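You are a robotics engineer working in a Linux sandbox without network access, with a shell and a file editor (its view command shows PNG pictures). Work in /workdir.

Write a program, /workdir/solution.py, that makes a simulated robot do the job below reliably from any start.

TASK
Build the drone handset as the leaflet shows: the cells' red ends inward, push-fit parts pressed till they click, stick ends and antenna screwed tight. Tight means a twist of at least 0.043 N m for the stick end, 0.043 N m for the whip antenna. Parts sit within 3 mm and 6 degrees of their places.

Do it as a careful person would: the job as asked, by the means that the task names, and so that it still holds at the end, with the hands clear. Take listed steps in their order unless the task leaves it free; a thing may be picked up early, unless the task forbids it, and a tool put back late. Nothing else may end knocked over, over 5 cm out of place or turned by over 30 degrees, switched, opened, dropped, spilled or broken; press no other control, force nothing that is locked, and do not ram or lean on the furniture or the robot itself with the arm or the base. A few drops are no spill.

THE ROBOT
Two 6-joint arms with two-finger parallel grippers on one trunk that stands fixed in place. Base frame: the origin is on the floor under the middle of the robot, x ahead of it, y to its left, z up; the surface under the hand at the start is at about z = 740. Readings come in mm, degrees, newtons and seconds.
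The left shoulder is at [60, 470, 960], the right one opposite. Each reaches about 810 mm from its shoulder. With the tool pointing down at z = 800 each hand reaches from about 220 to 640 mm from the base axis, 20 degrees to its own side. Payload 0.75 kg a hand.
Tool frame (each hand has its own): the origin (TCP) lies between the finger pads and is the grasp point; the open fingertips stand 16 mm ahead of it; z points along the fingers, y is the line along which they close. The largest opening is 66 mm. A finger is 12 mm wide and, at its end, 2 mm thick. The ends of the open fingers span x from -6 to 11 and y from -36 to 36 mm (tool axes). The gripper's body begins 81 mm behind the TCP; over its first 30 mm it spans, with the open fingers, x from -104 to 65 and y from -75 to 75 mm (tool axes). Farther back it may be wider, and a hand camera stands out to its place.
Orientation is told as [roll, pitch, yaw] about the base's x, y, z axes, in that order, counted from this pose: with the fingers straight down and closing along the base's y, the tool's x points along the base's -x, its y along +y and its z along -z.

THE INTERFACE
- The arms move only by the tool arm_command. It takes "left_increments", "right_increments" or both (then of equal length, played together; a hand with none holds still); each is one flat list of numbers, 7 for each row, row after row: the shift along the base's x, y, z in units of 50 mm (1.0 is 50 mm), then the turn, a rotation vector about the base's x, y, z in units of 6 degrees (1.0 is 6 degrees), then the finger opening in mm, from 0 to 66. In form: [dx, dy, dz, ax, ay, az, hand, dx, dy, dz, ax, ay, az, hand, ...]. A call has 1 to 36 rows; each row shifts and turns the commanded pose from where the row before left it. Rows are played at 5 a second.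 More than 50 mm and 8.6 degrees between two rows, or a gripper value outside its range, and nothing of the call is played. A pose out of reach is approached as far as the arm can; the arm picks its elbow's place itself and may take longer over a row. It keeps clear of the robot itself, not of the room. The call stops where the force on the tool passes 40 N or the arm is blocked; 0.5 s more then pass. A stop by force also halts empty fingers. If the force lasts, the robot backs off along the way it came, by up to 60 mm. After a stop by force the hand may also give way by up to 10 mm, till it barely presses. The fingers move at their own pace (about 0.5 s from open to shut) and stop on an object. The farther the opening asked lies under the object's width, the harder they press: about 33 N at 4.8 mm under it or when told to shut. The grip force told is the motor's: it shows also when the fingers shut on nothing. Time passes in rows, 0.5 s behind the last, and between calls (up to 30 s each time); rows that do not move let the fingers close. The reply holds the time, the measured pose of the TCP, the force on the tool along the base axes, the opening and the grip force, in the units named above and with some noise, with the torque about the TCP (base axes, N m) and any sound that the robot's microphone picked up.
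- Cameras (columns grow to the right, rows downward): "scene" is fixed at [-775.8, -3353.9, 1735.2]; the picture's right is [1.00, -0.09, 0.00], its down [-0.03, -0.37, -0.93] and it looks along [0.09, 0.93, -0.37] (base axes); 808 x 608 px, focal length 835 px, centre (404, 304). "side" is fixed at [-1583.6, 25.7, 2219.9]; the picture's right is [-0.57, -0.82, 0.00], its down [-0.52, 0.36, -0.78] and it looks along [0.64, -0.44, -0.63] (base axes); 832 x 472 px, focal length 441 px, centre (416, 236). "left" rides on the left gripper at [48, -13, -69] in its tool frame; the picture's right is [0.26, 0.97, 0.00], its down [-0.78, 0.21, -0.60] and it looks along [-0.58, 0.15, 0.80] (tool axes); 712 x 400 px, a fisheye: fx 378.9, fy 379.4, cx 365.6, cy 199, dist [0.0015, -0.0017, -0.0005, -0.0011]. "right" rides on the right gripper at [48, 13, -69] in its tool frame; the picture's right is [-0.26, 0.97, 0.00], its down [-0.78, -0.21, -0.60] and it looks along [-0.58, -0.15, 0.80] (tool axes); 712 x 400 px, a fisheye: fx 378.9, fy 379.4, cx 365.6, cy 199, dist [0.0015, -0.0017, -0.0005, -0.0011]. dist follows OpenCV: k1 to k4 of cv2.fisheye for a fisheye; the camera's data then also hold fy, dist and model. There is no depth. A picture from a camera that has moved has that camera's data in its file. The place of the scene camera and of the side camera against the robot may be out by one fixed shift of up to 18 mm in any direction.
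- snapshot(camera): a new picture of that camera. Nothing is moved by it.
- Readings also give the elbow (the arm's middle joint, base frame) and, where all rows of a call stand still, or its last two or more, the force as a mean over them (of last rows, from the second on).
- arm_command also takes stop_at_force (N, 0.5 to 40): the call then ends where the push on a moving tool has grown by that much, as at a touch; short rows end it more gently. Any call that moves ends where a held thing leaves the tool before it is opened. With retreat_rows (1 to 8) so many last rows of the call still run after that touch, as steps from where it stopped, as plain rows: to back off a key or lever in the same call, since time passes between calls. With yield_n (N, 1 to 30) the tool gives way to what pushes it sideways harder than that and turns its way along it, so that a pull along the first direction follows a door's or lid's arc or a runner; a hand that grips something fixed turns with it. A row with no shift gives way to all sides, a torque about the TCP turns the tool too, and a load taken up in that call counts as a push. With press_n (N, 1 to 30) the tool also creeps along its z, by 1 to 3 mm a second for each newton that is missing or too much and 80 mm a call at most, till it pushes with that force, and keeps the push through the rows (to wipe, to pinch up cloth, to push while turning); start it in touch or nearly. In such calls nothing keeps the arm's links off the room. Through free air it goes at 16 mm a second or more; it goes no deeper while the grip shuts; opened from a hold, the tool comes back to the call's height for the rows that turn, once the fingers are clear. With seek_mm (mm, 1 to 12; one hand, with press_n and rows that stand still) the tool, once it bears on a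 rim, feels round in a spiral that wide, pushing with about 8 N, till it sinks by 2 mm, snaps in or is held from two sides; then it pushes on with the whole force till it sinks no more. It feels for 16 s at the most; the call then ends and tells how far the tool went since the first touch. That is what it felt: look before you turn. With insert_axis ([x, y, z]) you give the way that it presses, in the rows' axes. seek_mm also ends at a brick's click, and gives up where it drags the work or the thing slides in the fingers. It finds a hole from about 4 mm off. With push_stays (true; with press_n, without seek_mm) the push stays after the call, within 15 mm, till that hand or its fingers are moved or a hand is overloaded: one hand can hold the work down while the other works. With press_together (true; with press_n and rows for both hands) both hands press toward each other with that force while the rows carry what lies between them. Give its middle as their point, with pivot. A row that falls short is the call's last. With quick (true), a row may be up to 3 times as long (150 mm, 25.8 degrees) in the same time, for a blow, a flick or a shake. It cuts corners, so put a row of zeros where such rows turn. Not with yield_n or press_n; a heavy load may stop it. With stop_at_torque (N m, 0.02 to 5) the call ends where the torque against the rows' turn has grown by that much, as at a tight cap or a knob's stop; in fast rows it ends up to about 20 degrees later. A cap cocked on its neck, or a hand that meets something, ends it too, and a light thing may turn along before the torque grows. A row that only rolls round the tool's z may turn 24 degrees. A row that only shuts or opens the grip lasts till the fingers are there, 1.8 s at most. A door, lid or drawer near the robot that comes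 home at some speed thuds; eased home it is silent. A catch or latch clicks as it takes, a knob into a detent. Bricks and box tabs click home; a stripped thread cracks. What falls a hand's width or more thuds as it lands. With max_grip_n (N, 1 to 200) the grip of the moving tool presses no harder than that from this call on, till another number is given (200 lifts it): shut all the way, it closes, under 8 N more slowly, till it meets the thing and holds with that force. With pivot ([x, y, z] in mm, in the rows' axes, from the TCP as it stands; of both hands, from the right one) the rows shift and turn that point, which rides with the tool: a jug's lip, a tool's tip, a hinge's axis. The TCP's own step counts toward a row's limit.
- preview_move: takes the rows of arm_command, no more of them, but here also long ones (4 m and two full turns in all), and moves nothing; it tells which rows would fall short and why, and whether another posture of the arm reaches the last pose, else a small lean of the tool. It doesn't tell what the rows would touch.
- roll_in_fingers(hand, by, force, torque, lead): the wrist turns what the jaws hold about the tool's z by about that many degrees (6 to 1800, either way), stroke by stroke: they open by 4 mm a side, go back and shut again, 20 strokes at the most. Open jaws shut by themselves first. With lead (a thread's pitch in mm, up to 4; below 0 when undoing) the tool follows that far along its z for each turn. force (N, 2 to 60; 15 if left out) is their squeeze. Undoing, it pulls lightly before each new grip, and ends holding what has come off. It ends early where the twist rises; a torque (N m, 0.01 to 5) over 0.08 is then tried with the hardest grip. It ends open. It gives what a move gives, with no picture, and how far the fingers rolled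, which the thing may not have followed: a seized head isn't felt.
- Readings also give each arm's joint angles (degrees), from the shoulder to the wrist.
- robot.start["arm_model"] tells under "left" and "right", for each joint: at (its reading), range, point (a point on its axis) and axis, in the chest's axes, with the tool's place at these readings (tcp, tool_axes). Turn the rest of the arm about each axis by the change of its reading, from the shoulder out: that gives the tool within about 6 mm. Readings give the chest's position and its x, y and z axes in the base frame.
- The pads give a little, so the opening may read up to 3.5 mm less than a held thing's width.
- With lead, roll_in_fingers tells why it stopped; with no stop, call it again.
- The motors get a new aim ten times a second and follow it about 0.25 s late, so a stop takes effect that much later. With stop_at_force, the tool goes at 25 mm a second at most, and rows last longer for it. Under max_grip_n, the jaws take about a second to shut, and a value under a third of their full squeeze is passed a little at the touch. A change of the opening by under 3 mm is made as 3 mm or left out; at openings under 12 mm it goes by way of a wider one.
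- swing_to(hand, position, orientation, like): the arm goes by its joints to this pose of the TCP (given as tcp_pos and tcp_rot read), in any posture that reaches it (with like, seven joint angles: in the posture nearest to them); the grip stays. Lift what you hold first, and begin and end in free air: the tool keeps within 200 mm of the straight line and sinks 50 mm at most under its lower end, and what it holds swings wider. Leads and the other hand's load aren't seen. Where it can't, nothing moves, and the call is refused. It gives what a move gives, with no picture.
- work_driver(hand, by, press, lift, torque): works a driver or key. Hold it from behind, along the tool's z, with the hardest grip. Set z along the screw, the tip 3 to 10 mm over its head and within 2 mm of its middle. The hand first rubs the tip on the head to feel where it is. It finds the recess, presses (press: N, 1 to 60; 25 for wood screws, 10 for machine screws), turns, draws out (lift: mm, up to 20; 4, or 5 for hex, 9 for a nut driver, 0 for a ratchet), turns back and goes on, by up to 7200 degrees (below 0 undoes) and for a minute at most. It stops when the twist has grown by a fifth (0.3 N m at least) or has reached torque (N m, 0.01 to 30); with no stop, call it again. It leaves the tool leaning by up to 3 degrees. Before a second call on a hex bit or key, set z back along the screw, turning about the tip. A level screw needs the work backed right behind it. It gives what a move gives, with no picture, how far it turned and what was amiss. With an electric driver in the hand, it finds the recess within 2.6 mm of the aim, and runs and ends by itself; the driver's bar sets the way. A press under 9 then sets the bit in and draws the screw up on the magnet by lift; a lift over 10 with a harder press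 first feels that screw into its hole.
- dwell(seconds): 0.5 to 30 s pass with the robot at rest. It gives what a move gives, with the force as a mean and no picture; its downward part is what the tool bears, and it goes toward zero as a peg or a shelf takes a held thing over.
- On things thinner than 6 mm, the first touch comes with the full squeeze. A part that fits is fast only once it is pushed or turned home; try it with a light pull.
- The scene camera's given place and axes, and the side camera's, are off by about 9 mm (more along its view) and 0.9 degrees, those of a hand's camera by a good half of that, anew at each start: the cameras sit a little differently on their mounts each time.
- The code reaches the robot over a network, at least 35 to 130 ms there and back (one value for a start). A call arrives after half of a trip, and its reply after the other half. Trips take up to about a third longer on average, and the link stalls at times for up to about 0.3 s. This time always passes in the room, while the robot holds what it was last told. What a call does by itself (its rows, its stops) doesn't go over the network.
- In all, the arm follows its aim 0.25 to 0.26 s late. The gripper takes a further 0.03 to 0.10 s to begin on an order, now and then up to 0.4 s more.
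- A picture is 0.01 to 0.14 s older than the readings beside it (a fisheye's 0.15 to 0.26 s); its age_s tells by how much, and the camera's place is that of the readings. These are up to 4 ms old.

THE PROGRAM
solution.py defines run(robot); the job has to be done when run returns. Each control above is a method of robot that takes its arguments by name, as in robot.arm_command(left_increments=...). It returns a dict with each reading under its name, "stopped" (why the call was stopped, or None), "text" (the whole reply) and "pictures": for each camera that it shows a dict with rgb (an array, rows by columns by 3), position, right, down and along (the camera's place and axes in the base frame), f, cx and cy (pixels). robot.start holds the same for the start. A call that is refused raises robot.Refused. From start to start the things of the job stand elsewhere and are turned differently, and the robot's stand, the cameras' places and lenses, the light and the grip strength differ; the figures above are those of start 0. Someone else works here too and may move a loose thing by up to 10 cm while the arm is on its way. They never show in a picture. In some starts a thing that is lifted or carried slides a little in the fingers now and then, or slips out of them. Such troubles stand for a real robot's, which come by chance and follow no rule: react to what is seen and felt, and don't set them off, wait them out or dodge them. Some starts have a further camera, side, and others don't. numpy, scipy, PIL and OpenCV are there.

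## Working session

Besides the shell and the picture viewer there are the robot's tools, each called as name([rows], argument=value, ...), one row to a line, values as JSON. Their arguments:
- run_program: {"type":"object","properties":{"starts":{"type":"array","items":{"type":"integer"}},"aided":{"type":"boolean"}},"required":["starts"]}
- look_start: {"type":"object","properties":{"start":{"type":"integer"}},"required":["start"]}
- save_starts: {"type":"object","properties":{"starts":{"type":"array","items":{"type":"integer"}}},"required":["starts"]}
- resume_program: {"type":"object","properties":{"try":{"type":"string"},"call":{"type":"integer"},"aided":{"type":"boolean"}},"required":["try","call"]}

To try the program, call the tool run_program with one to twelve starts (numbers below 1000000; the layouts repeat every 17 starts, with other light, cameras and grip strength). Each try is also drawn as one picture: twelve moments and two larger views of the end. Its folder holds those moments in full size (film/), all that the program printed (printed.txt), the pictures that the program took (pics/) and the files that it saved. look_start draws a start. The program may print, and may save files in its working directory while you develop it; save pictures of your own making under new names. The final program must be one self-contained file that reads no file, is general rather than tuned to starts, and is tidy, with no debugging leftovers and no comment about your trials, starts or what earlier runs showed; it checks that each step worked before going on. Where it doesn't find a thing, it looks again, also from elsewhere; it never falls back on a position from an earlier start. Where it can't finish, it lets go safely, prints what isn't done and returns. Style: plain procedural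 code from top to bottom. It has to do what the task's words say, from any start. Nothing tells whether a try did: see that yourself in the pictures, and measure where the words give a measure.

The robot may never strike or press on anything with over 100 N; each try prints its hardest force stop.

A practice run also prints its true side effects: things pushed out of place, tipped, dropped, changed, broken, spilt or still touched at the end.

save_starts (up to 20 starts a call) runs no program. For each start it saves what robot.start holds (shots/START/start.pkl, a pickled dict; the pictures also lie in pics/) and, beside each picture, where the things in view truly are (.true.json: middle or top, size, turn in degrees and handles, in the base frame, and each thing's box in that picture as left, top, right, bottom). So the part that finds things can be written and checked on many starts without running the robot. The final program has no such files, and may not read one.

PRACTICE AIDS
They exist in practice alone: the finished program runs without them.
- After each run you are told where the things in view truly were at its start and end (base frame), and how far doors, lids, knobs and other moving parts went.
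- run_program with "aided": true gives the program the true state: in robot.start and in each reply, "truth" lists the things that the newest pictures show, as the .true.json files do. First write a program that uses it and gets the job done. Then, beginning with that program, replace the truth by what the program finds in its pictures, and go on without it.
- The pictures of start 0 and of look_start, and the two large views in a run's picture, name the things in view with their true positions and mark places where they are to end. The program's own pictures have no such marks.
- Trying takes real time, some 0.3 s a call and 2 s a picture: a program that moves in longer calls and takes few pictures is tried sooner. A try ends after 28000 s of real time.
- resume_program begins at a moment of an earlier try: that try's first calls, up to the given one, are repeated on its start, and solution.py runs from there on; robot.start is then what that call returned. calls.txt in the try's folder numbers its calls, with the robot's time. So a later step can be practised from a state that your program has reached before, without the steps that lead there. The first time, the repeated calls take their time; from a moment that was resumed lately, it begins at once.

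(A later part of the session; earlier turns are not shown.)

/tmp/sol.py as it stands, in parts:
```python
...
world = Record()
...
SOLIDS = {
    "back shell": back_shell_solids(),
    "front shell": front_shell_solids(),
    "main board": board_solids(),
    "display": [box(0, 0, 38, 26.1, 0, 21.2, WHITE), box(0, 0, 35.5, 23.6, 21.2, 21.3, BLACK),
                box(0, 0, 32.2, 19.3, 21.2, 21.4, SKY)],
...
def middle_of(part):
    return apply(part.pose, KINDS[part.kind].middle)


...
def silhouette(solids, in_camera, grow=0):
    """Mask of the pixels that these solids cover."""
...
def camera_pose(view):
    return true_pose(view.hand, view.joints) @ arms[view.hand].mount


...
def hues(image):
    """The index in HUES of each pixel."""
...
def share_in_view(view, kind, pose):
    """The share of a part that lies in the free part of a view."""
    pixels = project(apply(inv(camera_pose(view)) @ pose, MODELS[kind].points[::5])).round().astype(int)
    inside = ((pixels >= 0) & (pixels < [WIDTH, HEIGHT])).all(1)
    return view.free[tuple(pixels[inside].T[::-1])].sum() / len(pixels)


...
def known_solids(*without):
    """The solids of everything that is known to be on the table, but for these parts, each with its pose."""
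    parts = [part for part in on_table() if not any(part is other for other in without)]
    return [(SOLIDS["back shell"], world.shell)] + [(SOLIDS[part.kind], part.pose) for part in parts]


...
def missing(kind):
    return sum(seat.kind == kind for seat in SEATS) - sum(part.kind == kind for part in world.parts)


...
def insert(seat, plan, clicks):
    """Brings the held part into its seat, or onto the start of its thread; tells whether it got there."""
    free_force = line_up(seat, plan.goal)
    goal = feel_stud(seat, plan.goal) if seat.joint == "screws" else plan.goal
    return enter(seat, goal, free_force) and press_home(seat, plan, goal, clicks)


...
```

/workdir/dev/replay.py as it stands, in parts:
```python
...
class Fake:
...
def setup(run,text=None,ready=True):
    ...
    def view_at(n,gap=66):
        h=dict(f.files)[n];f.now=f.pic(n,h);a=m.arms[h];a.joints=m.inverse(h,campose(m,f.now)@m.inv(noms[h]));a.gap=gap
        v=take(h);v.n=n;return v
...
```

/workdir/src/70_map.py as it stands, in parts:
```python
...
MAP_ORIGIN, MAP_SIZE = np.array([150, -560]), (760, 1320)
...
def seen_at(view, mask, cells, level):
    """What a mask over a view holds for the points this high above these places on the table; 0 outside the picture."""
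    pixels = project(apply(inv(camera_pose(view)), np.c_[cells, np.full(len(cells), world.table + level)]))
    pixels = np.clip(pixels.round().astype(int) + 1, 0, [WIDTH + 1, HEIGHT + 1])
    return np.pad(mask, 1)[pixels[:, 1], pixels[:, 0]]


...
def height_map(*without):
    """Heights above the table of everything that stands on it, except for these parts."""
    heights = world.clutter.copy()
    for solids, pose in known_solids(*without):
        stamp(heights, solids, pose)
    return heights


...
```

```bash
cd /workdir && cat src/40_motion.py src/30_vision.py
```

```text
# ---------------------------------------------------------------- moving

OPEN = 66.0


def send(hand, rows, **options):
    increments = [float(value) for row in rows for value in row]
    reply, arm = note(world.robot.arm_command(**{hand + "_increments": increments}, **options)), arms[hand]
    if arm.holding and arm.gap < 0.8:
        release(hand)
        anchor(hand)
        raise Trouble("a part slipped out of the fingers")
    return reply


def anchor(hand, joints=None):
    """Sets the joint command outright, so that the arm rests without pushing where it is, or at these joint angles."""
    arm = arms[hand]
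    joints = arm.joints if joints is None else joints
    arm.aim = joints - sag(joints)
    pose = forward(hand, arm.aim)
    orientation = Rotation.from_matrix(pose[:3, :3] @ TOOL_DOWN).as_euler("xyz", degrees=True)
    try:
        note(world.robot.swing_to(hand=hand, position=pose[:3, 3].tolist(), orientation=orientation.tolist(), like=arm.angles))
    except world.robot.Refused as refusal:
        print("The arm's command could not be set:", refusal)


def leverage(hand, point):
    """How far a point of the tool shifts, and how far the tool turns, for one degree of each joint."""
    poses = forward(hand, arms[hand].joints + np.vstack([np.zeros(6), 0.01 * np.eye(6)]))
    return (np.array([apply(pose, point) - apply(poses[0], point) for pose in poses[1:]]).T / 0.01,
            np.array([untwist(pose @ inv(poses[0]))[:3] for pose in poses[1:]]).T / 0.01)


def drive(hand, aims, speed=35.0, pause=2, **options):
    """Takes the joint command through these aims; tells whether it got there."""
    arm = arms[hand]
    rows = []
    for aim in aims:
        for count in itertools.count(int(np.abs(aim - arm.aim).max() / 9) + 1):
            poses = forward(hand, np.linspace(arm.aim, aim, count + 1))
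            steps = np.array([np.r_[(b - a)[:3, 3], untwist(b @ inv(a))[:3]] for a, b in zip(poses, poses[1:])])
            if norm(steps[:, :3], axis=1).max() < speed and norm(steps[:, 3:], axis=1).max() < 8.4:
                break
        rows += [[*step[:3] / 50, *step[3:] / 6, arm.opening] for step in steps]
        arm.aim = aim
    rows += [[0] * 6 + [arm.opening]] * pause
    for first in range(0, len(rows), 36):
        if send(hand, rows[first:first + 36], **options)["stopped"]:
            anchor(hand)
            return False
    return True


def move(hand, *poses, gap=None, **options):
    """Moves the tool through these poses, from each to the next by turning the joints evenly."""
    arm = arms[hand]
    if gap is not None:
        arm.opening = float(np.clip(gap, 0, OPEN))
    stations = [arm.joints] + [joints_for(hand, pose) for pose in poses]
    leads = [FRICTION * np.clip((end - start) / 0.3, -1, 1) for start, end in zip(stations, stations[1:])]
    aims = [joints - sag(joints) + lead for joints, lead in zip(stations, leads[:1] + leads) if poses]
    return drive(hand, aims if options.get("speed", 35) <= 15 else aims[1:], **options)


def nudge(hand, shift, point=15 * Z):
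    """Shifts a point of the tool a little, by the plain shift that friction lets come closest to it.

    Waist, shoulder and elbow each stick or slide, while the wrist follows its command.
    """
    arm = arms[hand]
    slopes, turns = leverage(hand, point)
    follow = -np.linalg.solve(turns[:, 3:], turns[:, :3])
    band, weights = STICTION[:3], np.array([1, 1, 0.6])
    lead = np.clip((arm.aim + sag(arm.joints) - arm.joints)[:3], -band, band)
    choices = []
    for sense in map(np.array, itertools.product((0, -1, 1), repeat=3)):
        low = np.where(sense < 0, -9, np.where(sense > 0, band, -band) - lead)
        high = np.where(sense > 0, 9, np.where(sense < 0, -band, band) - lead)
        moving = slopes[:, :3] * np.abs(sense)
        matrix = np.vstack([(moving + slopes[:, 3:] @ follow) * weights[:, None], 0.3 * np.eye(3), np.diag(0.25 * (sense == 0))])
        wanted = np.r_[(shift - moving @ (lead - sense * band)) * weights, np.zeros(3), -0.25 * lead * (sense == 0)]
        best = lsq_linear(matrix, wanted, (low, high), method="bvls")
        choices.append((best.cost, best.x))
    step = min(choices, key=lambda choice: choice[0])[1]
    return drive(hand, [arm.aim + np.r_[step, follow @ step]], pause=1)


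def hop(hand, shift, yaw, point, rise):
    """Lifts the tool by `rise` and lowers it again, with a point of it shifted; only shoulder and wrist take part."""
    arm, (slopes, turns) = arms[hand], leverage(hand, point)
    step, used = np.zeros(6), [1, 3, 4, 5]
    step[used] = np.linalg.solve(np.vstack([slopes, turns[2]])[:, used], np.r_[shift, yaw])
    up = np.eye(6)[1] / slopes[2, 1]
    lift = up * (rise - 2 * STICTION[1] * slopes[2, 1])
    slack = FRICTION[1] - (arm.aim + sag(arm.joints) - arm.joints)[1]
    aim = arm.aim + step + np.eye(6)[1] * slack * (slack > 0.3)
    way = [aim - step + lift, aim + lift - up * min(0, shift[2]), aim + 3 * up] if rise else []
    return drive(hand, way + [aim], pause=1)


def roll(hand, to):
    """Rolls the wrist alone to this angle."""
    arm = arms[hand]
    count = int(abs(to - arm.aim[5]) / 22) + 1
    step = forward(hand, arm.aim)[:3, 2] * (to - arm.aim[5]) / count
    arm.aim = np.r_[arm.aim[:5], to]
    if send(hand, [[0, 0, 0, *step / 6, arm.opening]] * count)["stopped"]:
        anchor(hand)


def settle(hand, pose, within, point=15 * Z, tries=4):
    """Nudges the tool till a point of it is where this pose has it, within so much sideways and in height."""
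    for _ in range(tries):
        miss = apply(pose, point) - apply(tool_pose(hand), point)
        if norm(miss[:2]) < within[0] and abs(miss[2]) < within[1]:
            return
        if not nudge(hand, miss, point):
            raise Trouble("the arm was stopped")


def hand_points(hand):
    """Points on the gripper and on what it holds, in the tool frame."""
    part = arms[hand].holding
    held = apply(part.in_hand, some_points(part.kind)) if part else np.zeros((0, 3))
    return np.vstack([finger_points(max(arms[hand].gap, arms[hand].opening))[::3], BODY_POINTS, held])


def lifted(hand, pose, rise):
    """A pose that much above this one; drawn in, or else swung up from the shoulder, if it would be out of reach."""
    inward = unit((shoulder(hand) - pose[:3, 3]) * [1, 1, 0])
    choices = [shifted(pose, max(0, rise) * Z + back * inward) for back in range(0, 30, 5)]
    swing = np.degrees(max(0, rise) / norm((shoulder(hand) - pose[:3, 3])[:2]))
    swung = true_pose(hand, joints_for(hand, pose) - [0, swing, 0, 0, 0, 0])
    return next((choice for choice in choices if reachable(hand, choice)), swung)


def route(hand, goal):
    """Two poses, over the tool and over the goal, between which the hand clears everything on the table."""
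    points, ends = hand_points(hand), np.array([tool_pose(hand), goal])
    heights = widened(height_map(), 12) if world.clutter is not None else np.full(MAP_SIZE, TALLEST + 10)
    lowest = (points @ ends[:, 2, :3].T + ends[:, 2, 3]).min(0) - world.table
    level = 25
    for _ in range(6):
        above = [lifted(hand, pose, level - low) for pose, low in zip(ends, lowest)]
        way = true_pose(hand, np.linspace(*joints_for(hand, np.array(above)), 50))
        lacking = 18 - headroom(heights, way, points).min()
        if lacking < 1:
            break
        level = max(level, lowest.min()) + lacking
    return above


def parking(hand):
    return frame((290, 450 * SIDE[hand], world.table + 230), TOOL_DOWN)


def travel(hand, pose, gap=None, speed=40.0):
    """Goes to a pose over everything on the table, after the other arm has got out of the way."""
    for other in HANDS:
        if other != hand and norm(tool_pose(other)[:3, 3] - parking(other)[:3, 3]) > 60:
            move(other, *route(other, parking(other)), parking(other), speed=48, pause=0)
    start, world.goal = tool_pose(hand), (hand, pose)
    up, across = route(hand, pose)
    way = [step for step, end in ((up, start), (across, pose)) if norm(step[:3, 3] - end[:3, 3]) > 3]
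    if not move(hand, *way, pose, gap=gap, speed=speed) or norm((tool_pose(hand) - pose)[:3, 3]) > 20:
        raise Trouble("the arm was stopped on its way")


def looking(hand, target, distance, azimuth, elevation, roll=0):
    """The tool pose whose camera looks at a point from that far, in that direction, that steeply downward."""
    camera = frame(target, azimuth * Z) @ frame(rotation=(90 + elevation) * Y) @ frame(-distance * Z, (90 + roll) * Z)
    return camera @ inv(arms[hand].mount)


# ---------------------------------------------------------------- pictures

WIDTH, HEIGHT = 712, 400


def project(points):
    """Pixels of points given in a hand camera's frame."""
    radius = np.hypot(points[..., 0], points[..., 1]) + 1e-9
    theta = np.arctan2(radius, points[..., 2])
    stretch = theta * np.polyval(world.lens.bend, theta * theta) / radius
    return points[..., :2] * stretch[..., None] * world.lens.focal + world.lens.centre


def rays(pixels):
    """Unit directions of pixels in a hand camera's frame."""
    plane = (pixels - world.lens.centre) / world.lens.focal
    theta = radius = norm(plane, axis=-1) + 1e-9
    for _ in range(3):
        theta = radius / np.polyval(world.lens.bend, theta * theta)
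    return np.concatenate([plane * (np.sin(theta) / radius)[..., None], np.cos(theta)[..., None]], -1)


def sample(image, pixels):
    """Values of an image at a two-dimensional array of pixels."""
    return cv2.remap(image, pixels.astype(np.float32), None, cv2.INTER_CUBIC, borderMode=cv2.BORDER_REPLICATE)


def silhouette(solids, in_camera, grow=0):
    """Mask of the pixels that these solids cover."""
    mask = np.zeros((HEIGHT, WIDTH), np.uint8)
    for solid in solids:
        points = np.concatenate([solid.starts + (solid.ends - solid.starts) * share for share in (0, 0.25, 0.5, 0.75)])
        points = apply(in_camera, points)
        if points[:, 2].min() > 0:
            cv2.fillConvexPoly(mask, cv2.convexHull(project(points).round().astype(np.int32)), 1)
    return cv2.dilate(mask, np.ones((2 * grow + 1, 2 * grow + 1))) > 0


def camera_pose(view):
    return true_pose(view.hand, view.joints) @ arms[view.hand].mount


def take_view(hand):
    """A picture from a hand camera, with its colours scaled so that the table always looks the same."""
    arm = arms[hand]
    picture = world.robot.snapshot(camera=hand)["pictures"][hand]
    view = Record(hand=hand, joints=arm.joints, gap=arm.gap)
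    view.free = ~silhouette(finger_solids(view.gap), inv(arm.mount), 5)
    image = cv2.GaussianBlur(np.asarray(picture["rgb"], np.float32) / 255, (0, 0), 0.6)
    colours = image[::4, ::4][view.free[::4, ::4]] + 0.01
    tints = np.log(colours[:, [0, 2]] / colours[:, [1]])
    bright = colours[:, 1] > 0.6 * np.percentile(colours[:, 1], 75)
    if arm.table_colour is None:
        arm.table_colour = np.median(colours[bright], axis=0)
    alike = bright & (norm(tints - np.log(arm.table_colour[[0, 2]] / arm.table_colour[1]), axis=1) < 0.09)
    table = np.median(colours[alike], axis=0) if alike.mean() > 0.15 else arm.table_colour
    view.image = image * (TABLE / table).astype(np.float32)
    view.hues = hues(cv2.GaussianBlur(view.image, (0, 0), 0.8))
    return view


# ---------------------------------------------------------------- fitting models to pictures

def cast(solids, origin, directions):
    """For each ray: the distance to the first solid hit, its index (-1 for none) and the normal there."""
    distance = np.full(len(directions), np.inf)
    which, normal = np.full(len(directions), -1), np.zeros((len(directions), 3))
    for k, solid in enumerate(solids):
        toward = solid.middle - origin
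        outside = toward @ toward - solid.radius ** 2
        near = np.nonzero(directions @ toward > np.sqrt(outside))[0] if outside > 0 else np.arange(len(directions))
        if not len(near):
            continue
        slope = directions[near] @ solid.normals.T
        depth = (solid.levels - solid.normals @ origin) / np.where(np.abs(slope) < 1e-9, 1e-9, slope)
        entering = np.where(slope < -1e-9, depth, -np.inf)
        entry, leave = entering.max(1), np.where(slope < -1e-9, np.inf, depth).min(1)
        hit = (entry < leave) & (entry > 0) & (entry < distance[near] + 1e-6)
        distance[near[hit]], which[near[hit]] = entry[hit], k
        normal[near[hit]] = solid.normals[entering.argmax(1)[hit]]
    return distance, which, normal


def render(view, solids, in_camera, pixels):
    """For each pixel: the distance to the solid seen there, whether that is shiny, and its colour as it is lit."""
    distance, which, normal = cast(solids, inv(in_camera)[:3, 3], rays(pixels) @ in_camera[:3, :3])
    light = np.where(which < 0, 1, 0.5 + 0.5 * np.clip(normal @ (camera_pose(view) @ in_camera)[2, :3], -0.3, 1))
    colours = [solid.colour for solid in solids] + [TABLE]
    return np.c_[distance, np.array([colour == STEEL for colour in colours])[which], np.array(colours)[which] * light[:, None]]


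def outline(view, model, in_camera, others=(), hidden=None):
    """The edge points of a model that should show in a view, with their directions and expected colour steps.

    Other solids, given in the base frame, hide edges and lend their colours; edges inside `hidden` are left out.
    """
    facing = np.einsum("nij,nj->ni", model.normals, inv(in_camera)[:3, 3] - model.points) > 0
    index = np.nonzero(np.where(model.smooth, facing[:, 0] != facing[:, 1], facing.any(1)))[0]
    points = apply(in_camera, model.points[index])
    pixels = project(points)
    keep = (points[:, 2] > 5) & ((pixels > 4) & (pixels < [WIDTH - 5, HEIGHT - 5])).all(1)
    keep[keep] = ~(~view.free if hidden is None else hidden)[tuple(pixels[keep].round().astype(int).T[::-1])]
    index, points, pixels = index[keep], points[keep], pixels[keep]
    along = (project(points + 0.01 * model.tangents[index] @ in_camera[:3, :3].T) - pixels) / 0.01
    across = unit(along[:, ::-1] * [-1, 1])
    probes = np.vstack([pixels + step * across for step in (-0.05, 0.05, -1.2, 1.2)])
    seen = render(view, model.solids, in_camera, probes)
    if others:
        round_about = render(view, others, inv(camera_pose(view)), probes)
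        seen = np.where(round_about[:, :1] < seen[:, :1] - 0.5, round_about, seen)
    seen = seen.reshape(4, -1, 5)
    excess, shiny, colour = seen[:2, :, 0] - norm(points, axis=1), seen[2:, :, 1].any(0), seen[..., 2:]
    steps = colour[3] - colour[2]
    keep = ((np.abs(excess) < 1).any(0) & (excess.min(0) > -1)
            & (np.abs(colour[1] - colour[0]).max(1) > 0.04) & (np.abs(steps).max(1) > 0.04))
    contrast = norm(steps, axis=1)
    weights = np.minimum(norm(along, axis=1) * model.lengths[index], 8) / 4 * np.minimum(1, 0.3 + contrast / 0.3)
    return Record(points=model.points[index][keep], across=across[keep], weights=weights[keep], contrast=contrast[keep],
                  steps=unit(steps)[keep], either_way=(shiny & (contrast < 0.3))[keep])


def edge_candidates(view, edges, in_camera, reach):
    """Up to four likely positions of each edge point along its normal, and their strengths."""
    pixels = project(apply(in_camera, edges.points))
    along = edges.across[:, ::-1] * [1, -1]
    ticks = np.arange(-reach - 1.5, reach + 1.6, 0.5)
    line = pixels[:, None] + ticks[:, None] * edges.across[:, None]
    profile = sum(sample(view.image, line + k * along[:, None]) for k in (-1.3, 0, 1.3)) / 3
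    slope = (profile[:, 4:] - profile[:, :-4]) / 2
    size = norm(slope, axis=2)
    matching = np.maximum((slope * edges.steps[:, None]).sum(2), 0) ** 2 / (size + 1e-6)
    response = np.where(edges.either_way[:, None], size, matching)
    before, here, after = response[:, :-2], response[:, 1:-1], response[:, 2:]
    peaks = np.where((here > before) & (here >= after), here, 0)
    best = np.argsort(-peaks, axis=1)[:, :4]
    before, here, after, peaks = (np.take_along_axis(v, best, 1) for v in (before, here, after, peaks))
    offsets = ticks[3:-3][best] + 0.25 * (before - after) / np.minimum(before - 2 * here + after, -1e-9)
    strengths = peaks ** 2 / (peaks ** 2 + (0.012 + 0.03 * edges.contrast[:, None]) ** 2)
    return (pixels * edges.across).sum(1)[:, None] + np.where(peaks > 0, offsets, 0), strengths


def fit(view, model, in_camera, prior, reaches=(8, 4, 2.5), expected=None, **scene):
    """Moves a model, held to its expected pose by the prior, till its edges lie on those of the picture."""
    expected = in_camera if expected is None else expected
    result = Record(in_camera=in_camera, score=0, length=0, information=np.zeros((6, 6)))
    for reach in reaches:
        edges = outline(view, model, in_camera, **scene)
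        if len(edges.points) < 8:
            return Record(in_camera=in_camera, score=0, length=0, information=np.zeros((6, 6)))
        positions, strengths = edge_candidates(view, edges, in_camera, reach)
        finest = max(0.9, model.slack * world.lens.focal[0] / norm(apply(in_camera, edges.points), axis=1).mean())
        for blur in np.geomspace(max(reach / 2, finest), finest, 8 if reach > 5 else 4):
            points = apply(in_camera, edges.points)
            here, *nudged = ((project(points + d) * edges.across).sum(1) for d in [0, *0.01 * in_camera[:3, :3].T])
            slopes = (np.array(nudged) - here).T / 0.01
            slopes = np.c_[np.radians(np.cross(edges.points, slopes)), slopes]
            misses = positions - here[:, None]
            votes = strengths * np.exp(-misses ** 2 / (2 * blur ** 2))
            trust = edges.weights / (votes.sum(1) + 0.25) / (0.5 + blur) ** 2 / 2
            information = (slopes.T * trust * votes.sum(1)) @ slopes
            pull = slopes.T @ (trust * (votes * misses).sum(1)) - prior @ untwist(inv(expected) @ in_camera)
            in_camera = in_camera @ twist(np.linalg.solve(information + prior, pull))
        result = Record(in_camera=in_camera, score=np.average(votes.max(1), weights=edges.weights),
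                        length=edges.weights.sum(), information=information)
    return result


def scan(view, model, poses, span, blur, axes=None, **scene):
    """Slides a model, at each of these poses in the camera, over the table; gives (match, pose), best first."""
    smooth = cv2.GaussianBlur(view.image, (0, 0), blur)
    gradient = np.stack([cv2.Sobel(smooth, -1, 1, 0), cv2.Sobel(smooth, -1, 0, 1)]) / 8
    gradient /= np.sqrt((gradient ** 2).sum((0, 3), keepdims=True) + (0.025 / blur) ** 2)
    axes = camera_pose(view)[:2, :3] if axes is None else axes
    found = []
    for pose in poses:
        edges = outline(view, model, pose, **scene)
        if len(edges.points) < 8:
            continue
        some = slice(None, None, max(1, len(edges.points) // 200))
        points = apply(pose, edges.points[some])
        step = blur * max(100, norm(points.mean(0))) / world.lens.focal[0]
        ticks = np.arange(-np.ceil(span / step), np.ceil(span / step) + 1) * step
        shifts = np.array(list(itertools.product(ticks, ticks))) @ axes
        pixels = project(points[:, None] + shifts).astype(np.float32)
        slope = sum(cv2.remap(gradient[k], pixels, None, cv2.INTER_LINEAR) * edges.across[some, k, None, None]
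                    for k in (0, 1))
        response = np.einsum("nkc,nc->nk", slope, edges.steps[some])
        response = np.where(response > 0, 1, -0.3) * response ** 2
        response = np.where(edges.either_way[some, None], 0.6 * (slope ** 2).sum(2), response)
        match = np.average(response, axis=0, weights=edges.weights[some]).astype(np.float32)
        peaks = np.nonzero(match >= cv2.dilate(match.reshape(len(ticks), -1), np.ones((3, 3))).ravel())[0]
        found += [(match[k], shifted(pose, shifts[k])) for k in peaks[np.argsort(-match[peaks])[:2]]]
    return sorted(found, key=lambda entry: -entry[0])


def search(view, model, poses, span, prior, blur=2.0, tries=3, reaches=(7, 4, 2.5), axes=None, **scene):
    """The best fit among the most promising places that a scan finds."""
    starts = [pose for _, pose in scan(view, model, poses, span, blur, axes, **scene)[:tries]] + poses[:1]
    return max((fit(view, model, pose, prior, reaches, **scene) for pose in starts), key=lambda found: found.score)


def fuse(pose, prior, sightings, doubt):
    """Joins sightings (pose, information) into one pose; `doubt` is the information of each camera's own pose."""
    total, pull = prior.copy(), np.zeros(6)
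    for seen, information in sightings:
        information = information @ inv(information + doubt) @ doubt
        total += information
        pull += information @ untwist(inv(pose) @ seen)
    return pose @ twist(np.linalg.solve(total, pull))
```

```bash
cd /workdir && cp -r src src_bak5 && cat dev/harness.py dev/replay.py /tmp/t117.py go dev/ed.py dev/gaps.py; ls runs | tail -30; df -h . | tail -1
```

```text
import os;os.environ["OMP_NUM_THREADS"]="1";os.environ["OPENBLAS_NUM_THREADS"]="1"
import resource,sys,glob,pickle,time,types,traceback,re
import numpy as np,cv2
cv2.setNumThreads(1)
np.set_printoptions(precision=2,suppress=True,linewidth=200)
def source(): return ''.join(open(f).read() for f in sorted(glob.glob('/workdir/src/*.py')))
def load(text=None):
    m=types.ModuleType('main');sys.modules['main']=m;exec(compile(text or source(),'main.py','exec'),m.__dict__);return m
class Spy:
    def __init__(s,robot,n=0):
        s.robot=robot;s.start=robot.start;s.Refused=robot.Refused;s.n=n;s.f=open('trace.txt','w',buffering=1);s.truth={};s.spent={};s.log=[];s.cap=7500;s.t0=time.time();s.note(robot.start);s.last=robot.start
    def note(s,r):
        if r.get('truth'): s.truth=r['truth']
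    def say(s,*a): print(f'[{s.n}]',*a,file=s.f)
    def __getattr__(s,name):
        def call(**kw):
            if time.time()-s.t0>s.cap: raise RuntimeError('time cap')
            t=time.time();r=getattr(s.robot,name)(**kw);s.spent[name]=s.spent.get(name,0)+time.time()-t;s.n+=1;s.note(r)
            if name=='snapshot': s.rgb=r['pictures'][kw['camera']]['rgb'];return r
            s.log.append((s.n,name,kw,{k:v for k,v in r.items() if k not in('pictures','truth')}))
            s.last=r;h=kw.get('hand') or ('right' if 'right_increments' in kw else 'left')
            extra=[l for l in r['text'].split('\n') if not re.match(r'(time|left_|right_|chest|left joints|right joints)',l)]
            rows=len(kw.get(h+'_increments',[]))//7
            s.say(' ',name[:4],h[0],rows,{k:v for k,v in kw.items() if 'incr' not in k and k!='hand'} or '',r[h+'_tcp_pos'],r[h+'_tcp_rot'],'F',r.get(h+'_mean force',r[h+'_ft_force']),'g',r[h+'_finger_gap'],r[h+'_grip_force'],'t',r['time'],r['stopped'] or '',' / '.join(extra))
            return r
        return call
def overlay(m,view,model,pose,name,label='',crop=True,im=None,**scene):
    e=m.outline(view,model,pose,**scene);s=2
    if im is None: im=cv2.resize((255*np.clip(view.image[...,::-1],0,1)**.8).astype(np.uint8),None,fx=s,fy=s,interpolation=cv2.INTER_CUBIC)
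    if len(e.points):
        u=(m.project(m.apply(pose,e.points))+.5)*s-.5
        for p,n in zip(u,e.across):
            t=np.array([n[1],-n[0]])*.7;cv2.line(im,tuple(((p-t)*16).astype(int)),tuple(((p+t)*16).astype(int)),(255,0,255),1,cv2.LINE_AA,4)
    if name is None: return im
    im=im[::-1,::-1].copy();cv2.putText(im,label,(5,20),0,.7,(0,255,255),2);cv2.imwrite(name,im,[1,88])
def pack(v):
    d=dict(vars(v));d.pop('hues',None);d['image']=(np.clip(v.image,0,1.59)*160).round().astype(np.uint8);return d
def unpack(m,d):
    v=m.Record(**d);v.image=d['image'].astype(np.float32)/160;v.hues=m.hues(cv2.GaussianBlur(v.image,(0,0),.8));return v
def instrument(m,spy,keep=True):
    os.makedirs('views',exist_ok=True);take=m.take_view
    def take_view(hand):
        v=take(hand);v.n=spy.n
        if keep: pickle.dump(dict(view=pack(v),arms=m.arms,table=m.world.table,shell=getattr(m.world,'shell',None),truth=spy.truth),open(f'views/{spy.n:04d}.pkl','wb'))
        return v
    m.take_view=take_view
def checkpoint(m,spy,name):
    w={k:v for k,v in vars(m.world).items() if k not in('robot','reading')}
    pickle.dump(dict(n=spy.n,world=w,arms=m.arms),open(f'cp_{name}.pkl','wb'));spy.say('CHECKPOINT',name)
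def restore(m,robot,path):
    d=pickle.load(open(path,'rb'));spy=Spy(robot,d['n']);vars(m.world).update(d['world']);m.arms.update(d['arms']);m.world.robot=spy;vars(m.world).setdefault('clicks',0);m.note(robot.start)
    for a in m.arms.values(): a.holding=getattr(a,'holding',None)
    for k,v in dict(clutter=None,parts=[],reserved=[],rounds=0,clicks=0,failures=[],misses=[],doubts=[],goal=(None,None)).items(): vars(m.world).setdefault(k,v)
    return spy
def extra(m,spy,path):
    m.m=m;m.spy=spy;m.overlay=overlay;m.truth_of=truth_of;exec(compile(open(path).read(),path,'exec'),m.__dict__)
def plot(grid,name,w=370,h=240):
    rows=[]
    for row in grid:
        ims=[]
        for x,Ys in row:
            im=np.full((h,w,3),255,np.uint8);Ys=np.array(Ys,float).reshape(len(x),-1);lo,hi=Ys.min(),Ys.max()+1e-9;x=np.array(x,float)
            for y,c in zip(Ys.T,((0,0,220),(0,160,0),(220,0,0),(0,0,0))):
                p=np.c_[40+(x-x.min())/np.ptp(x)*(w-50),h-15-(y-lo)/(hi-lo)*(h-25)].astype(np.int32);cv2.polylines(im,[p],False,c,1,cv2.LINE_AA)
                for q in p: cv2.circle(im,tuple(q),2,c,-1)
            for t,p in ((f'{hi:.2f}',(0,12)),(f'{lo:.2f}',(0,h-15)),(f'{x.min():.2f}',(40,h-2)),(f'{x.max():.2f}',(w-45,h-2))): cv2.putText(im,t,p,0,.4,(0,0,0))
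            ims.append(im)
        rows.append(np.hstack(ims))
    cv2.imwrite(name,np.vstack(rows))
def debugging(m,spy):
    os.makedirs('dbg',exist_ok=True)
    def fmt(a): return np.round(a,1) if isinstance(a,np.ndarray) else round(a,2) if isinstance(a,float) else a
    def debug(tag,part,*a):
        if part is not None:
            view,found,*a=a;im=None
            if a and isinstance(a[0],tuple):
                (model,shell,hidden),*a=a;im=overlay(m,view,model,shell.in_camera,None,hidden=hidden);a=[shell.score,*a]
            overlay(m,view,m.MODELS[part.kind],found.in_camera,f'dbg/{spy.n:04d}_{tag}.jpg',f'{spy.n} {part.kind} {found.score:.2f}',im=im);a=[part.kind,found.score,*a]
        if tag=='views': pickle.dump([pack(v) for v in a[0]],open('survey.pkl','wb'));checkpoint(m,spy,'cal');return
        if tag=='held': return
        if tag=='stray':
            part,views,choices,best=a;w={k:v for k,v in vars(m.world).items() if k not in('robot','reading')}
            pickle.dump(dict(part=part,views=[v.n for v in views],world=w,arms=m.arms,best=best,truth=spy.truth),open(f'stray_{spy.n}.pkl','wb'))
            a=[part.kind,[(round(float(p.edges),2),round(float(p.colours),2)) for p in sorted(choices,key=lambda p:-p.merit)[:3]],m.middle_of(best),best.pose[2,:3],best.flat,'TRUE',truth_of(m,spy,best)]
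        if tag in('work','hand','close','done'): a=[*a,'TRUE',truth_of(m,spy,part)]
        spy.say('#',tag,*map(fmt,a))
    m.debug=debug
def truth_of(m,spy,part):
    T=[t for t in (spy.truth or []) if t['name'].endswith(part.kind) and 'centre' in t]
    h=[h for h,a in m.arms.items() if a.holding is part];c=(m.tool_pose(h[0])@part.in_hand)[:3,3] if h else part.pose[:3,3]
    if not T: return ''
    t=min(T,key=lambda t:np.linalg.norm(np.array(t['centre'])-c));return ' '.join(str(int(v)) for v in (*t['centre'][:2],t['foot_top_z'][0],t['yaw'],t['tilt']))
def drive(robot,resume=None,upto=19,hook=None,skip=True):
    """resume: 'NNN_startS/name' of a checkpoint"""
    m=load();t0=time.time()
    if resume:
        run,name=resume.split('/');spy=restore(m,robot,f'/workdir/runs/{run}/cp_{name}.pkl')
    else: spy=Spy(robot);name='';m.begin(spy)
    instrument(m,spy);debugging(m,spy)
    if hook: hook(m,spy)
    try:
        if not name: m.get_ready()
        if name=='cal': m.take_stock([unpack(m,d) for d in pickle.load(open(f'/workdir/runs/{run}/survey.pkl','rb'))[:27]])
        if name:
            for h in m.HANDS: m.anchor(h)
        if name in('','cal'):
            spy.say('# parts',[(p.kind,round(float(p.merit),2),p.flat) for p in m.world.parts if p.merit<.5 or not p.flat],'missing',[k for k in m.KINDS if m.missing(k)]);checkpoint(m,spy,'stock')
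        if name in('','cal','stock'): m.unstack();m.bring_shell();checkpoint(m,spy,'shell')
        first=sum(p.seat is not None for p in m.world.parts)
        for k in (range(first,upto) if isinstance(upto,int) else upto):
            spy.say('# SEAT',k,m.SEATS[k].kind,'real',round(time.time()-t0))
            try:
                m.fill(m.SEATS[k])
            except m.Trouble as e:
                if not skip: raise
                spy.say('# SKIPPED',e);print('SKIPPED',e)
            checkpoint(m,spy,f'done{k}')
        if upto==19: m.withdraw()
    except Exception as e:
        spy.say('# END',repr(e));spy.say(traceback.format_exc()[-900:]);print('END',repr(e))
    pickle.dump(spy.log,open('log.pkl','wb'))
    print({k:round(v) for k,v in spy.spent.items()},'calls',spy.n,'sim',spy.last['time'],'real',round(time.time()-t0),'fitted',sum(p.seat is not None for p in m.world.parts),m.world.doubts,'rss',resource.getrusage(0).ru_maxrss//1024,'cpu',round(time.process_time()))

def drops(plan):
    """plan: {start-independent seat index: 'table'|'shell'}; opens the fingers once for each"""
    def hook(m,spy):
        rng=np.random.default_rng(int(abs(spy.start['left_tcp_pos'][0])*10));todo=dict(plan(rng));line_up=m.line_up
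        spy.say('# drops',todo)
        def dropping(seat,goal):
            k=[i for i,s in enumerate(m.SEATS) if s is seat][0];how=todo.pop(k,None);part=m.arms['left'].holding
            if how:
                if how=='shell':
                    pose=m.world.shell@m.shifted(goal,np.r_[rng.uniform(-14,14,2),0]);tall=max(s.starts[:,2].max() for s in m.handset_solids());pose[2,3]=m.world.table+tall+8
                    m.travel('left',pose@m.inv(part.in_hand))
                else: m.move('left',m.lifted('left',m.tool_pose('left'),15)@m.frame(rotation=-rng.uniform(0,35)*m.Y))
                spy.say('# FORCED DROP',how);m.move('left',gap=min(66,m.arms['left'].gap+25),pause=3);m.move('left',m.lifted('left',m.tool_pose('left'),25));m.move('left',gap=0,pause=4)
                m.release('left');raise m.Trouble('forced')
            return line_up(seat,goal)
        m.line_up=dropping
    return hook
import sys;sys.path.insert(0,'/workdir/dev')
from harness import *
import json
class Fake:
    Refused=RuntimeError
    def __init__(s,run):
        s.dir=glob.glob(f'/workdir/runs/{run}*')[0]
        s.files=sorted((int(os.path.basename(f).split('_')[0]),os.path.basename(f)[:-4].split('_')[1]) for f in glob.glob(s.dir+'/pics/*.png'))
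        s.queue=[f for f in s.files if f[0]>0]
    def pic(s,n,h):
        p=json.load(open(f'{s.dir}/pics/{n:03d}_{h}.json'));p['rgb']=cv2.imread(f'{s.dir}/pics/{n:03d}_{h}.png')[...,::-1];return p
    def snapshot(s,camera): return {'pictures':{camera:s.now}}
def campose(m,p): return m.twist(m.untwist(m.frame(p['position'],np.array([p[k] for k in('right','down','along')]).T)))
def nominal(m,h):
    s=m.SIDE[h];return m.twist(m.untwist(m.frame((48,-13*s,-69),np.array([[.26*s,.97,0],[-.78,.21*s,-.6],[-.58,.15*s,.8]]).T)))
def setup(run,text=None,ready=True):
    m=load(text);f=Fake(run);m.debug=lambda *a:None
    cache=f'/tmp/replay_{run}.pkl'
    st=pickle.load(open('/workdir/shots/0/start.pkl','rb'))
    m.anchor=lambda *a,**k:None
    f.start=st;m.begin(f);noms={h:m.arms[h].mount.copy() for h in m.HANDS}
    p=f.pic(0,'left');m.world.lens=m.Record(focal=np.array([p['f'],p['fy']]),centre=np.array([p['cx'],p['cy']]),bend=np.r_[np.asarray(p['dist'])[::-1],1])
    def move(hand,*poses,gap=None,**k):
        if gap is not None: m.arms[hand].opening=gap
        return True
    m.move=move;m.travel=lambda hand,pose,gap=None,**k:move(hand,gap=gap)
    take=m.take_view
    def view_at(n,gap=66):
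        h=dict(f.files)[n];f.now=f.pic(n,h);a=m.arms[h];a.joints=m.inverse(h,campose(m,f.now)@m.inv(noms[h]));a.gap=gap
        v=take(h);v.n=n;return v
    def take_view(hand):
        n,h=f.queue.pop(0);assert h==hand,(n,h);return view_at(n,m.arms[h].opening)
    m.take_view=take_view;m.view_at=view_at;m.fake=f
    if ready:
        if os.path.exists(cache):
            d=pickle.load(open(cache,'rb'));vars(m.world).update(d['world']);m.arms.update(d['arms']);f.queue=d['queue']
        else:
            m.get_ready()
            pickle.dump(dict(world={k:v for k,v in vars(m.world).items() if k!='robot'},arms=m.arms,queue=f.queue),open(cache,'wb'))
    return m
if __name__=='__main__':
    m=setup(sys.argv[1]);print(m.fake.queue[:3],m.world.table,m.world.shell[:3,3])
    for p in m.world.parts: print(p.kind,m.middle_of(p),round(p.merit,2),p.flat)
import sys;sys.path.insert(0,'/workdir/dev')
from replay import *
m=setup('046_start117');w=m.world
w.shell=m.frame((440,249,w.table),-90*m.Z)
for p in w.parts:
    if p.kind=='main board': p.seat=m.SEATS[0].pose
    if p.kind=='stick end' and not p.flat: p.pose=m.shifted(p.pose,np.array([10,230,0]))
part=[p for p in w.parts if p.kind=='display'][0];w.parts=[p for p in w.parts if p is not part]
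views=[m.view_at(n) for n in (207,210,212)]
c=m.camera_pose(views[1]);target=c[:3,3]+c[:3,2]*(w.table-c[2,3])/c[2,2];print(target)
part.pose=m.frame(np.r_[target[:2],w.table+24],0*m.Z)
def debug(tag,_,part,views,choices,best):
    for p in sorted(choices,key=lambda p:-p.merit): print(round(p.merit,2),round(p.edges,2),round(p.colours,2),m.middle_of(p),p.pose[2,:3],p.flat)
m.debug=debug

w.parts=[p for p in w.parts if not(p.kind=='gimbal' and p.pose[1,3]<100)]
t=time.time();m.find_parts(views);print(time.time()-t,[(p.kind,m.middle_of(p),p.merit) for p in w.parts[-2:]])
b=m.find_stray(part,views)
skin=m.surface('display')
ev=m.evidence(views[1],skin.colours,m.scenery(m.middle_of(part),220,part));print(skin.colours)
ims=[overlay(m,v,m.MODELS['display'],m.inv(m.camera_pose(v))@b.pose,None)[::-1,::-1][200:700,400:1100] for v in views]
g=[cv2.cvtColor(cv2.resize((128+127*x[1:-1,1:-1]).clip(0,255).astype(np.uint8),None,fx=4,fy=4)[::-1,::-1][200:700,400:1100],8) for x in ev.gains]
cv2.imwrite('/tmp/m.jpg',np.vstack([np.hstack(ims),np.hstack(g)]))
#!/bin/bash
# usage: go [resume] [upto]
r=None; [ -n "$1" ] && [ "$1" != "-" ] && r="'$1'"
cat > /workdir/solution.py <<F
import sys;sys.path.insert(0,'/workdir/dev')
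from harness import *
def run(robot): drive(robot,$r,${2:-19})
F
[ "$r" != None ] && grep -h "CHECKPOINT ${1#*/}\$" /workdir/runs/${1%/*}/trace.txt | tail -1
cd /workdir && python3 -c "
import sys;sys.path.insert(0,'dev')
from harness import *
load()" && python3 -m pyflakes --version >/dev/null 2>&1
true
def sub(f,a,b,n=1):
    f='/workdir/src/'+f;s=open(f).read();assert a in s,(f,a);assert n==0 or s.count(a)==n,(f,a,s.count(a));open(f,'w').write(s.replace(a,b))
def between(f,a,b,new):
    f='/workdir/src/'+f;s=open(f).read();i=s.index(a);j=s.index(b,i) if b else len(s);open(f,'w').write(s[:i]+new+s[j:])
import sys,glob,os
for run in sys.argv[1:]:
    d=glob.glob(f'/workdir/runs/{run}*')[0]
    L=[l.split() for l in open(d+'/calls.txt') if l[0].isdigit()]
    pics=sorted(int(os.path.basename(f).split('_')[0]) for f in glob.glob(d+'/pics/*.png') if not os.path.basename(f).startswith('000'))
    snaps=[k for k,l in enumerate(L) if l[3]=='snapshot'];assert len(snaps)==len(pics),(len(snaps),len(pics))
    print(run)
    for j,k in enumerate(snaps):
        if k+1<len(L) and float(L[k+1][1])-float(L[k][1])>12 and j>1 and snaps[j-2]>=k-6:
            print('  call',L[k][0],'t',L[k][1],'gap',round(float(L[k+1][1])-float(L[k][1])),'pics',*pics[max(0,j-8):j+3])
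043_start8
043_start9
044_start10
044_start11
044_start14
044_start15
044_start16
044_start6
044_start8
044_start9
045_start17
045_start18
045_start19
045_start20
045_start21
045_start22
045_start23
045_start28
045_start29
045_start30
046_start107
046_start108
046_start109
046_start110
046_start111
046_start112
046_start114
046_start116
046_start117
046_start118
/dev/vda        252G   28G   54G  35% /
```

```bash
cd /workdir && cat dev/build.py dev/lint.py; head -60 src/10_geometry.py; for s in 107 108 109 110 111 112 114 116 117 118; do echo == $s; cat runs/046_start$s/printed.txt | head -30; done
```

```text
import glob,re,sys,subprocess
s=''.join(open(f).read() for f in sorted(glob.glob('/workdir/src/*.py')))
s='\n'.join(l for l in s.split('\n') if not l.strip().startswith('debug(') and not l.endswith('# debug'))
s=s.replace('    seen = fit_held(','    fit_held(')
s=re.sub(r'\n+(# -{20,})',r'\n\n\n\1',s)
s=re.sub(r'\n{4,}','\n\n\n',s)
assert 'debug' not in s
out=sys.argv[1] if len(sys.argv)>1 else '/workdir/solution.py'
open(out,'w').write(s);compile(s,out,'exec')
L=s.split('\n');print(len(L),'lines; long:',[(i+1,len(l)) for i,l in enumerate(L) if len(l)>130])
import ast,builtins,sys,symtable
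s=open(sys.argv[1]).read();t=ast.parse(s);st=symtable.symtable(s,'s','exec')
G={x.get_name() for x in st.get_symbols() if x.is_assigned() or x.is_imported() or x.is_namespace()}
used=set()
def walk(tb):
    for x in tb.get_symbols():
        if x.is_referenced() and (x.is_global() or tb is st):
            used.add(x.get_name())
            if x.get_name() not in G and not hasattr(builtins,x.get_name()): print('undefined',x.get_name(),tb.get_name())
    for c in tb.get_children(): walk(c)
walk(st);print('unused globals',sorted(G-used))
for f in ast.walk(t):
    if isinstance(f,ast.FunctionDef):
        names=[n for n in ast.walk(f) if isinstance(n,ast.Name)]
        un={n.id for n in names if isinstance(n.ctx,ast.Store)}|{a.arg for a in f.args.args}
        un-={n.id for n in names if isinstance(n.ctx,ast.Load)}|{'_'}
        if un: print('unused in',f.name,un)
"""Builds the drone handset.

Both arms are calibrated against the back shell, and the table is surveyed with the hand cameras. Every thing is
located by fitting the edges of a solid model to the pictures. The left arm fits all parts from straight above; parts
that it cannot take that way are first carried over or stood up. Lengths are in mm, angles in degrees, and poses are
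4 x 4 matrices in the base frame unless their name says otherwise.
"""
import itertools
from types import SimpleNamespace as Record

import cv2
import numpy as np
from numpy.linalg import inv, norm
from scipy.optimize import lsq_linear
from scipy.spatial.transform import Rotation

HANDS = ("left", "right")
SIDE = {"left": 1, "right": -1}
X, Y, Z = np.eye(3)

arms = {}
world = Record()


class Trouble(Exception):
    """A step did not work out."""


class NoGrip(Trouble):
    """A part turned out to lie so that it cannot be gripped in the way that was meant."""


# ---------------------------------------------------------------- frames

def turn(vector):
    """Rotation matrix of a rotation vector."""
    return Rotation.from_rotvec(vector, degrees=True).as_matrix()


def frame(place=(0, 0, 0), rotation=(0, 0, 0)):
    """Pose from a place and a rotation vector or matrix."""
    pose = np.eye(4)
    pose[:3, :3] = turn(rotation) if np.ndim(rotation) == 1 else rotation
    pose[:3, 3] = place
    return pose


def twist(six):
    """Pose from a rotation vector followed by a shift."""
    return frame(six[3:], six[:3])


def untwist(pose):
    return np.r_[Rotation.from_matrix(pose[:3, :3]).as_rotvec(degrees=True), pose[:3, 3]]


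def apply(pose, points):
    return np.asarray(points) @ pose[:3, :3].T + pose[:3, 3]


== 107
The handset is built.
== 108
Trying again: the fingers did not close on the switch
Trying again: the switch is not where it was
Trying again: the fingers did not close on the switch
Trying again: the fingers did not close on the switch
Trying again: the fingers did not close on the switch
The handset is built.
== 109
The handset is built.
== 110
Trying again: the knob is not where it was
The handset is built.
== 111
Trying again: the fingers did not close on the switch
Trying again: the antenna is not where it was
The handset is built.
== 112
Trying again: the stick end is not where it was
Trying again: a part slipped out of the fingers
The handset is built.
== 114
Trying again: the gimbal is not where it was
Trying again: the knob did not go into its place
The handset is built.
== 116
Trying again: the fan did not go into its place
Trying again: a part slipped out of the fingers
Trying again: a part slipped out of the fingers
Trying again: the front shell did not go into its place
The handset is built.
== 117
Trying again: the display came down on something
Stopped: the display could not be fitted
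Not fitted: display, radio module, fan, cell, cell, speaker, switch, switch, switch, switch, gimbal, gimbal, front shell, knob, knob, stick end, stick end, antenna
== 118
Trying again: the stick end came down on something
Trying again: the radio module is not where it was
Trying again: a part slipped out of the fingers
Trying again: the fingers did not get round the front shell
Trying again: the fingers did not get round the front shell
Trying again: the front shell did not go into its place
The handset is built.
```

```bash
cd /workdir && cat > /tmp/prep.py <<'E'
import sys;sys.path.insert(0,'/workdir/dev')
from replay import *
for run in sys.argv[1:]:
    t=time.time();m=setup(run);print(run,round(time.time()-t),len(m.world.parts),m.fake.queue[0],flush=True)
E
ls /tmp/replay_*; (python3 /tmp/prep.py 046_start107 046_start108 046_start109 046_start110 046_start111 > /tmp/p1.txt 2>&1 & python3 /tmp/prep.py 046_start112 046_start114 046_start116 046_start117 046_start118 > /tmp/p2.txt 2>&1; wait); cat /tmp/p1.txt /tmp/p2.txt; ls runs/046_start117/pics/*.png | xargs -n1 basename | head -90 | tr '\n' ' '
```

```text
/tmp/replay_046_start117.pkl
046_start107 51 19 (128, 'left')
046_start108 56 19 (128, 'left')
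046_start109 57 19 (127, 'right')
046_start110 50 19 (115, 'left')
046_start111 53 19 (128, 'left')
046_start112 52 18 (115, 'left')
046_start114 57 19 (127, 'right')
046_start116 59 19 (128, 'left')
046_start117 0 19 (128, 'left')
046_start118 53 19 (121, 'left')
000_left.png 000_right.png 000_scene.png 000_side.png 004_left.png 007_left.png 009_right.png 011_right.png 015_right.png 017_right.png 020_right.png 022_right.png 024_right.png 027_right.png 029_right.png 031_right.png 034_right.png 036_right.png 038_right.png 041_right.png 045_left.png 047_left.png 049_left.png 052_left.png 054_left.png 056_left.png 059_left.png 061_left.png 063_left.png 066_left.png 068_left.png 070_left.png 073_left.png 075_left.png 077_left.png 080_left.png 082_left.png 085_left.png 087_left.png 090_left.png 092_left.png 095_left.png 097_left.png 1001_right.png 1004_left.png 1006_left.png 1008_left.png 100_left.png 1010_left.png 1012_left.png 1014_left.png 1016_left.png 1018_left.png 1020_left.png 1022_left.png 1024_left.png 1026_left.png 1028_left.png 1030_left.png 1032_left.png 103_left.png 105_left.png 108_left.png 112_right.png 114_right.png 117_right.png 119_right.png 122_right.png 124_right.png 128_left.png 130_left.png 133_left.png 140_left.png 149_left.png 160_left.png 162_left.png 170_left.png 172_left.png 174_left.png 186_left.png 190_right.png 197_right.png 207_left.png 210_left.png 212_left.png 215_left.png 217_left.png 219_left.png 222_left.png 224_left.png xargs: basename: terminated by signal 13
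```

```bash
cd /workdir && cat > /tmp/odd.py <<'E'
import sys;sys.path.insert(0,'/workdir/dev')
from replay import *
ims=[]
for run in sys.argv[1:]:
    m=setup(run);w=m.world;H=m.HUES
    ns=[n for n,h in m.fake.files if 12<n<78]
    views=[m.view_at(n) for n in ns]
    out=[]
    for p in w.parts:
        s=[(v.hues[m.silhouette(m.SOLIDS[p.kind],m.inv(m.camera_pose(v))@p.pose)&v.free]==H.index('table')).mean() for v in views if m.share_in_view(v,p.kind,p.pose)>.7 and np.linalg.norm(m.camera_pose(v)[:3,3]-m.middle_of(p))<450]
        out.append((round(float(max(s)),2) if s else -1,round(float(np.median(s)),2) if s else -1,p.kind,len(s)))
    print(run,len(views),sorted(out)[::-1][:4],[k for k in m.KINDS if m.missing(k)])
    cells=np.moveaxis(np.mgrid[:m.MAP_SIZE[0]:2,:m.MAP_SIZE[1]:2],0,-1)+m.MAP_ORIGIN+.5
    seen=np.zeros(cells.shape[:2]);odd=seen.copy()
    for v in views:
        tc=m.inv(m.camera_pose(v))
        known=np.any([m.silhouette(s,tc@p,4) for s,p in m.known_solids()],axis=0)
        near=np.linalg.norm(cells-m.camera_pose(v)[:2,3],axis=-1)<380
        seen[near]+=m.seen_at(v,v.free&~known,cells[near],3)
        odd[near]+=m.seen_at(v,v.free&~known&~np.isin(v.hues,(H.index('table'),H.index('wood'))),cells[near],3)
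    a=((odd>=2)&(odd>.8*seen))
    im=np.dstack([w.clutter[::2,::2]*3,m.height_map()[::2,::2]*3,a*255]).clip(0,255).astype(np.uint8)
    ims.append(im[::-1,::-1])
while len(ims)%2: ims.append(ims[0]*0)
cv2.imwrite('/tmp/m.jpg',np.vstack([np.hstack(ims[k:k+2]) for k in range(0,len(ims),2)]))
E
python3 /tmp/odd.py 046_start107 046_start108 046_start109 046_start110 046_start111 046_start112 046_start114 046_start116
```

```text
046_start107 27 [(0.9, 0.45, 'radio module', 9), (0.52, 0.43, 'display', 5), (0.48, 0.39, 'speaker', 7), (0.36, 0.2, 'switch', 7)] []
046_start108 27 [(0.73, 0.36, 'radio module', 8), (0.49, 0.17, 'switch', 8), (0.45, 0.29, 'speaker', 6), (0.41, 0.17, 'display', 5)] []
046_start109 27 [(0.54, 0.4, 'display', 6), (0.46, 0.39, 'radio module', 4), (0.45, 0.25, 'speaker', 5), (0.35, 0.19, 'switch', 6)] []
046_start110 27 [(0.64, 0.5, 'radio module', 7), (0.51, 0.28, 'display', 6), (0.5, 0.37, 'speaker', 6), (0.39, 0.27, 'switch', 7)] []
046_start111 27 [(0.77, 0.36, 'radio module', 5), (0.54, 0.37, 'speaker', 7), (0.44, 0.19, 'display', 4), (0.32, 0.24, 'switch', 7)] []
046_start112 27 [(0.72, 0.4, 'radio module', 6), (0.54, 0.39, 'speaker', 6), (0.38, 0.25, 'switch', 6), (0.38, 0.15, 'display', 5)] ['stick end']
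046_start114 27 [(0.59, 0.35, 'radio module', 5), (0.54, 0.42, 'display', 4), (0.43, 0.27, 'switch', 7), (0.4, 0.28, 'speaker', 4)] []
046_start116 27 [(0.94, 0.73, 'radio module', 8), (0.73, 0.35, 'switch', 8), (0.48, 0.37, 'display', 5), (0.48, 0.28, 'speaker', 7)] []
```

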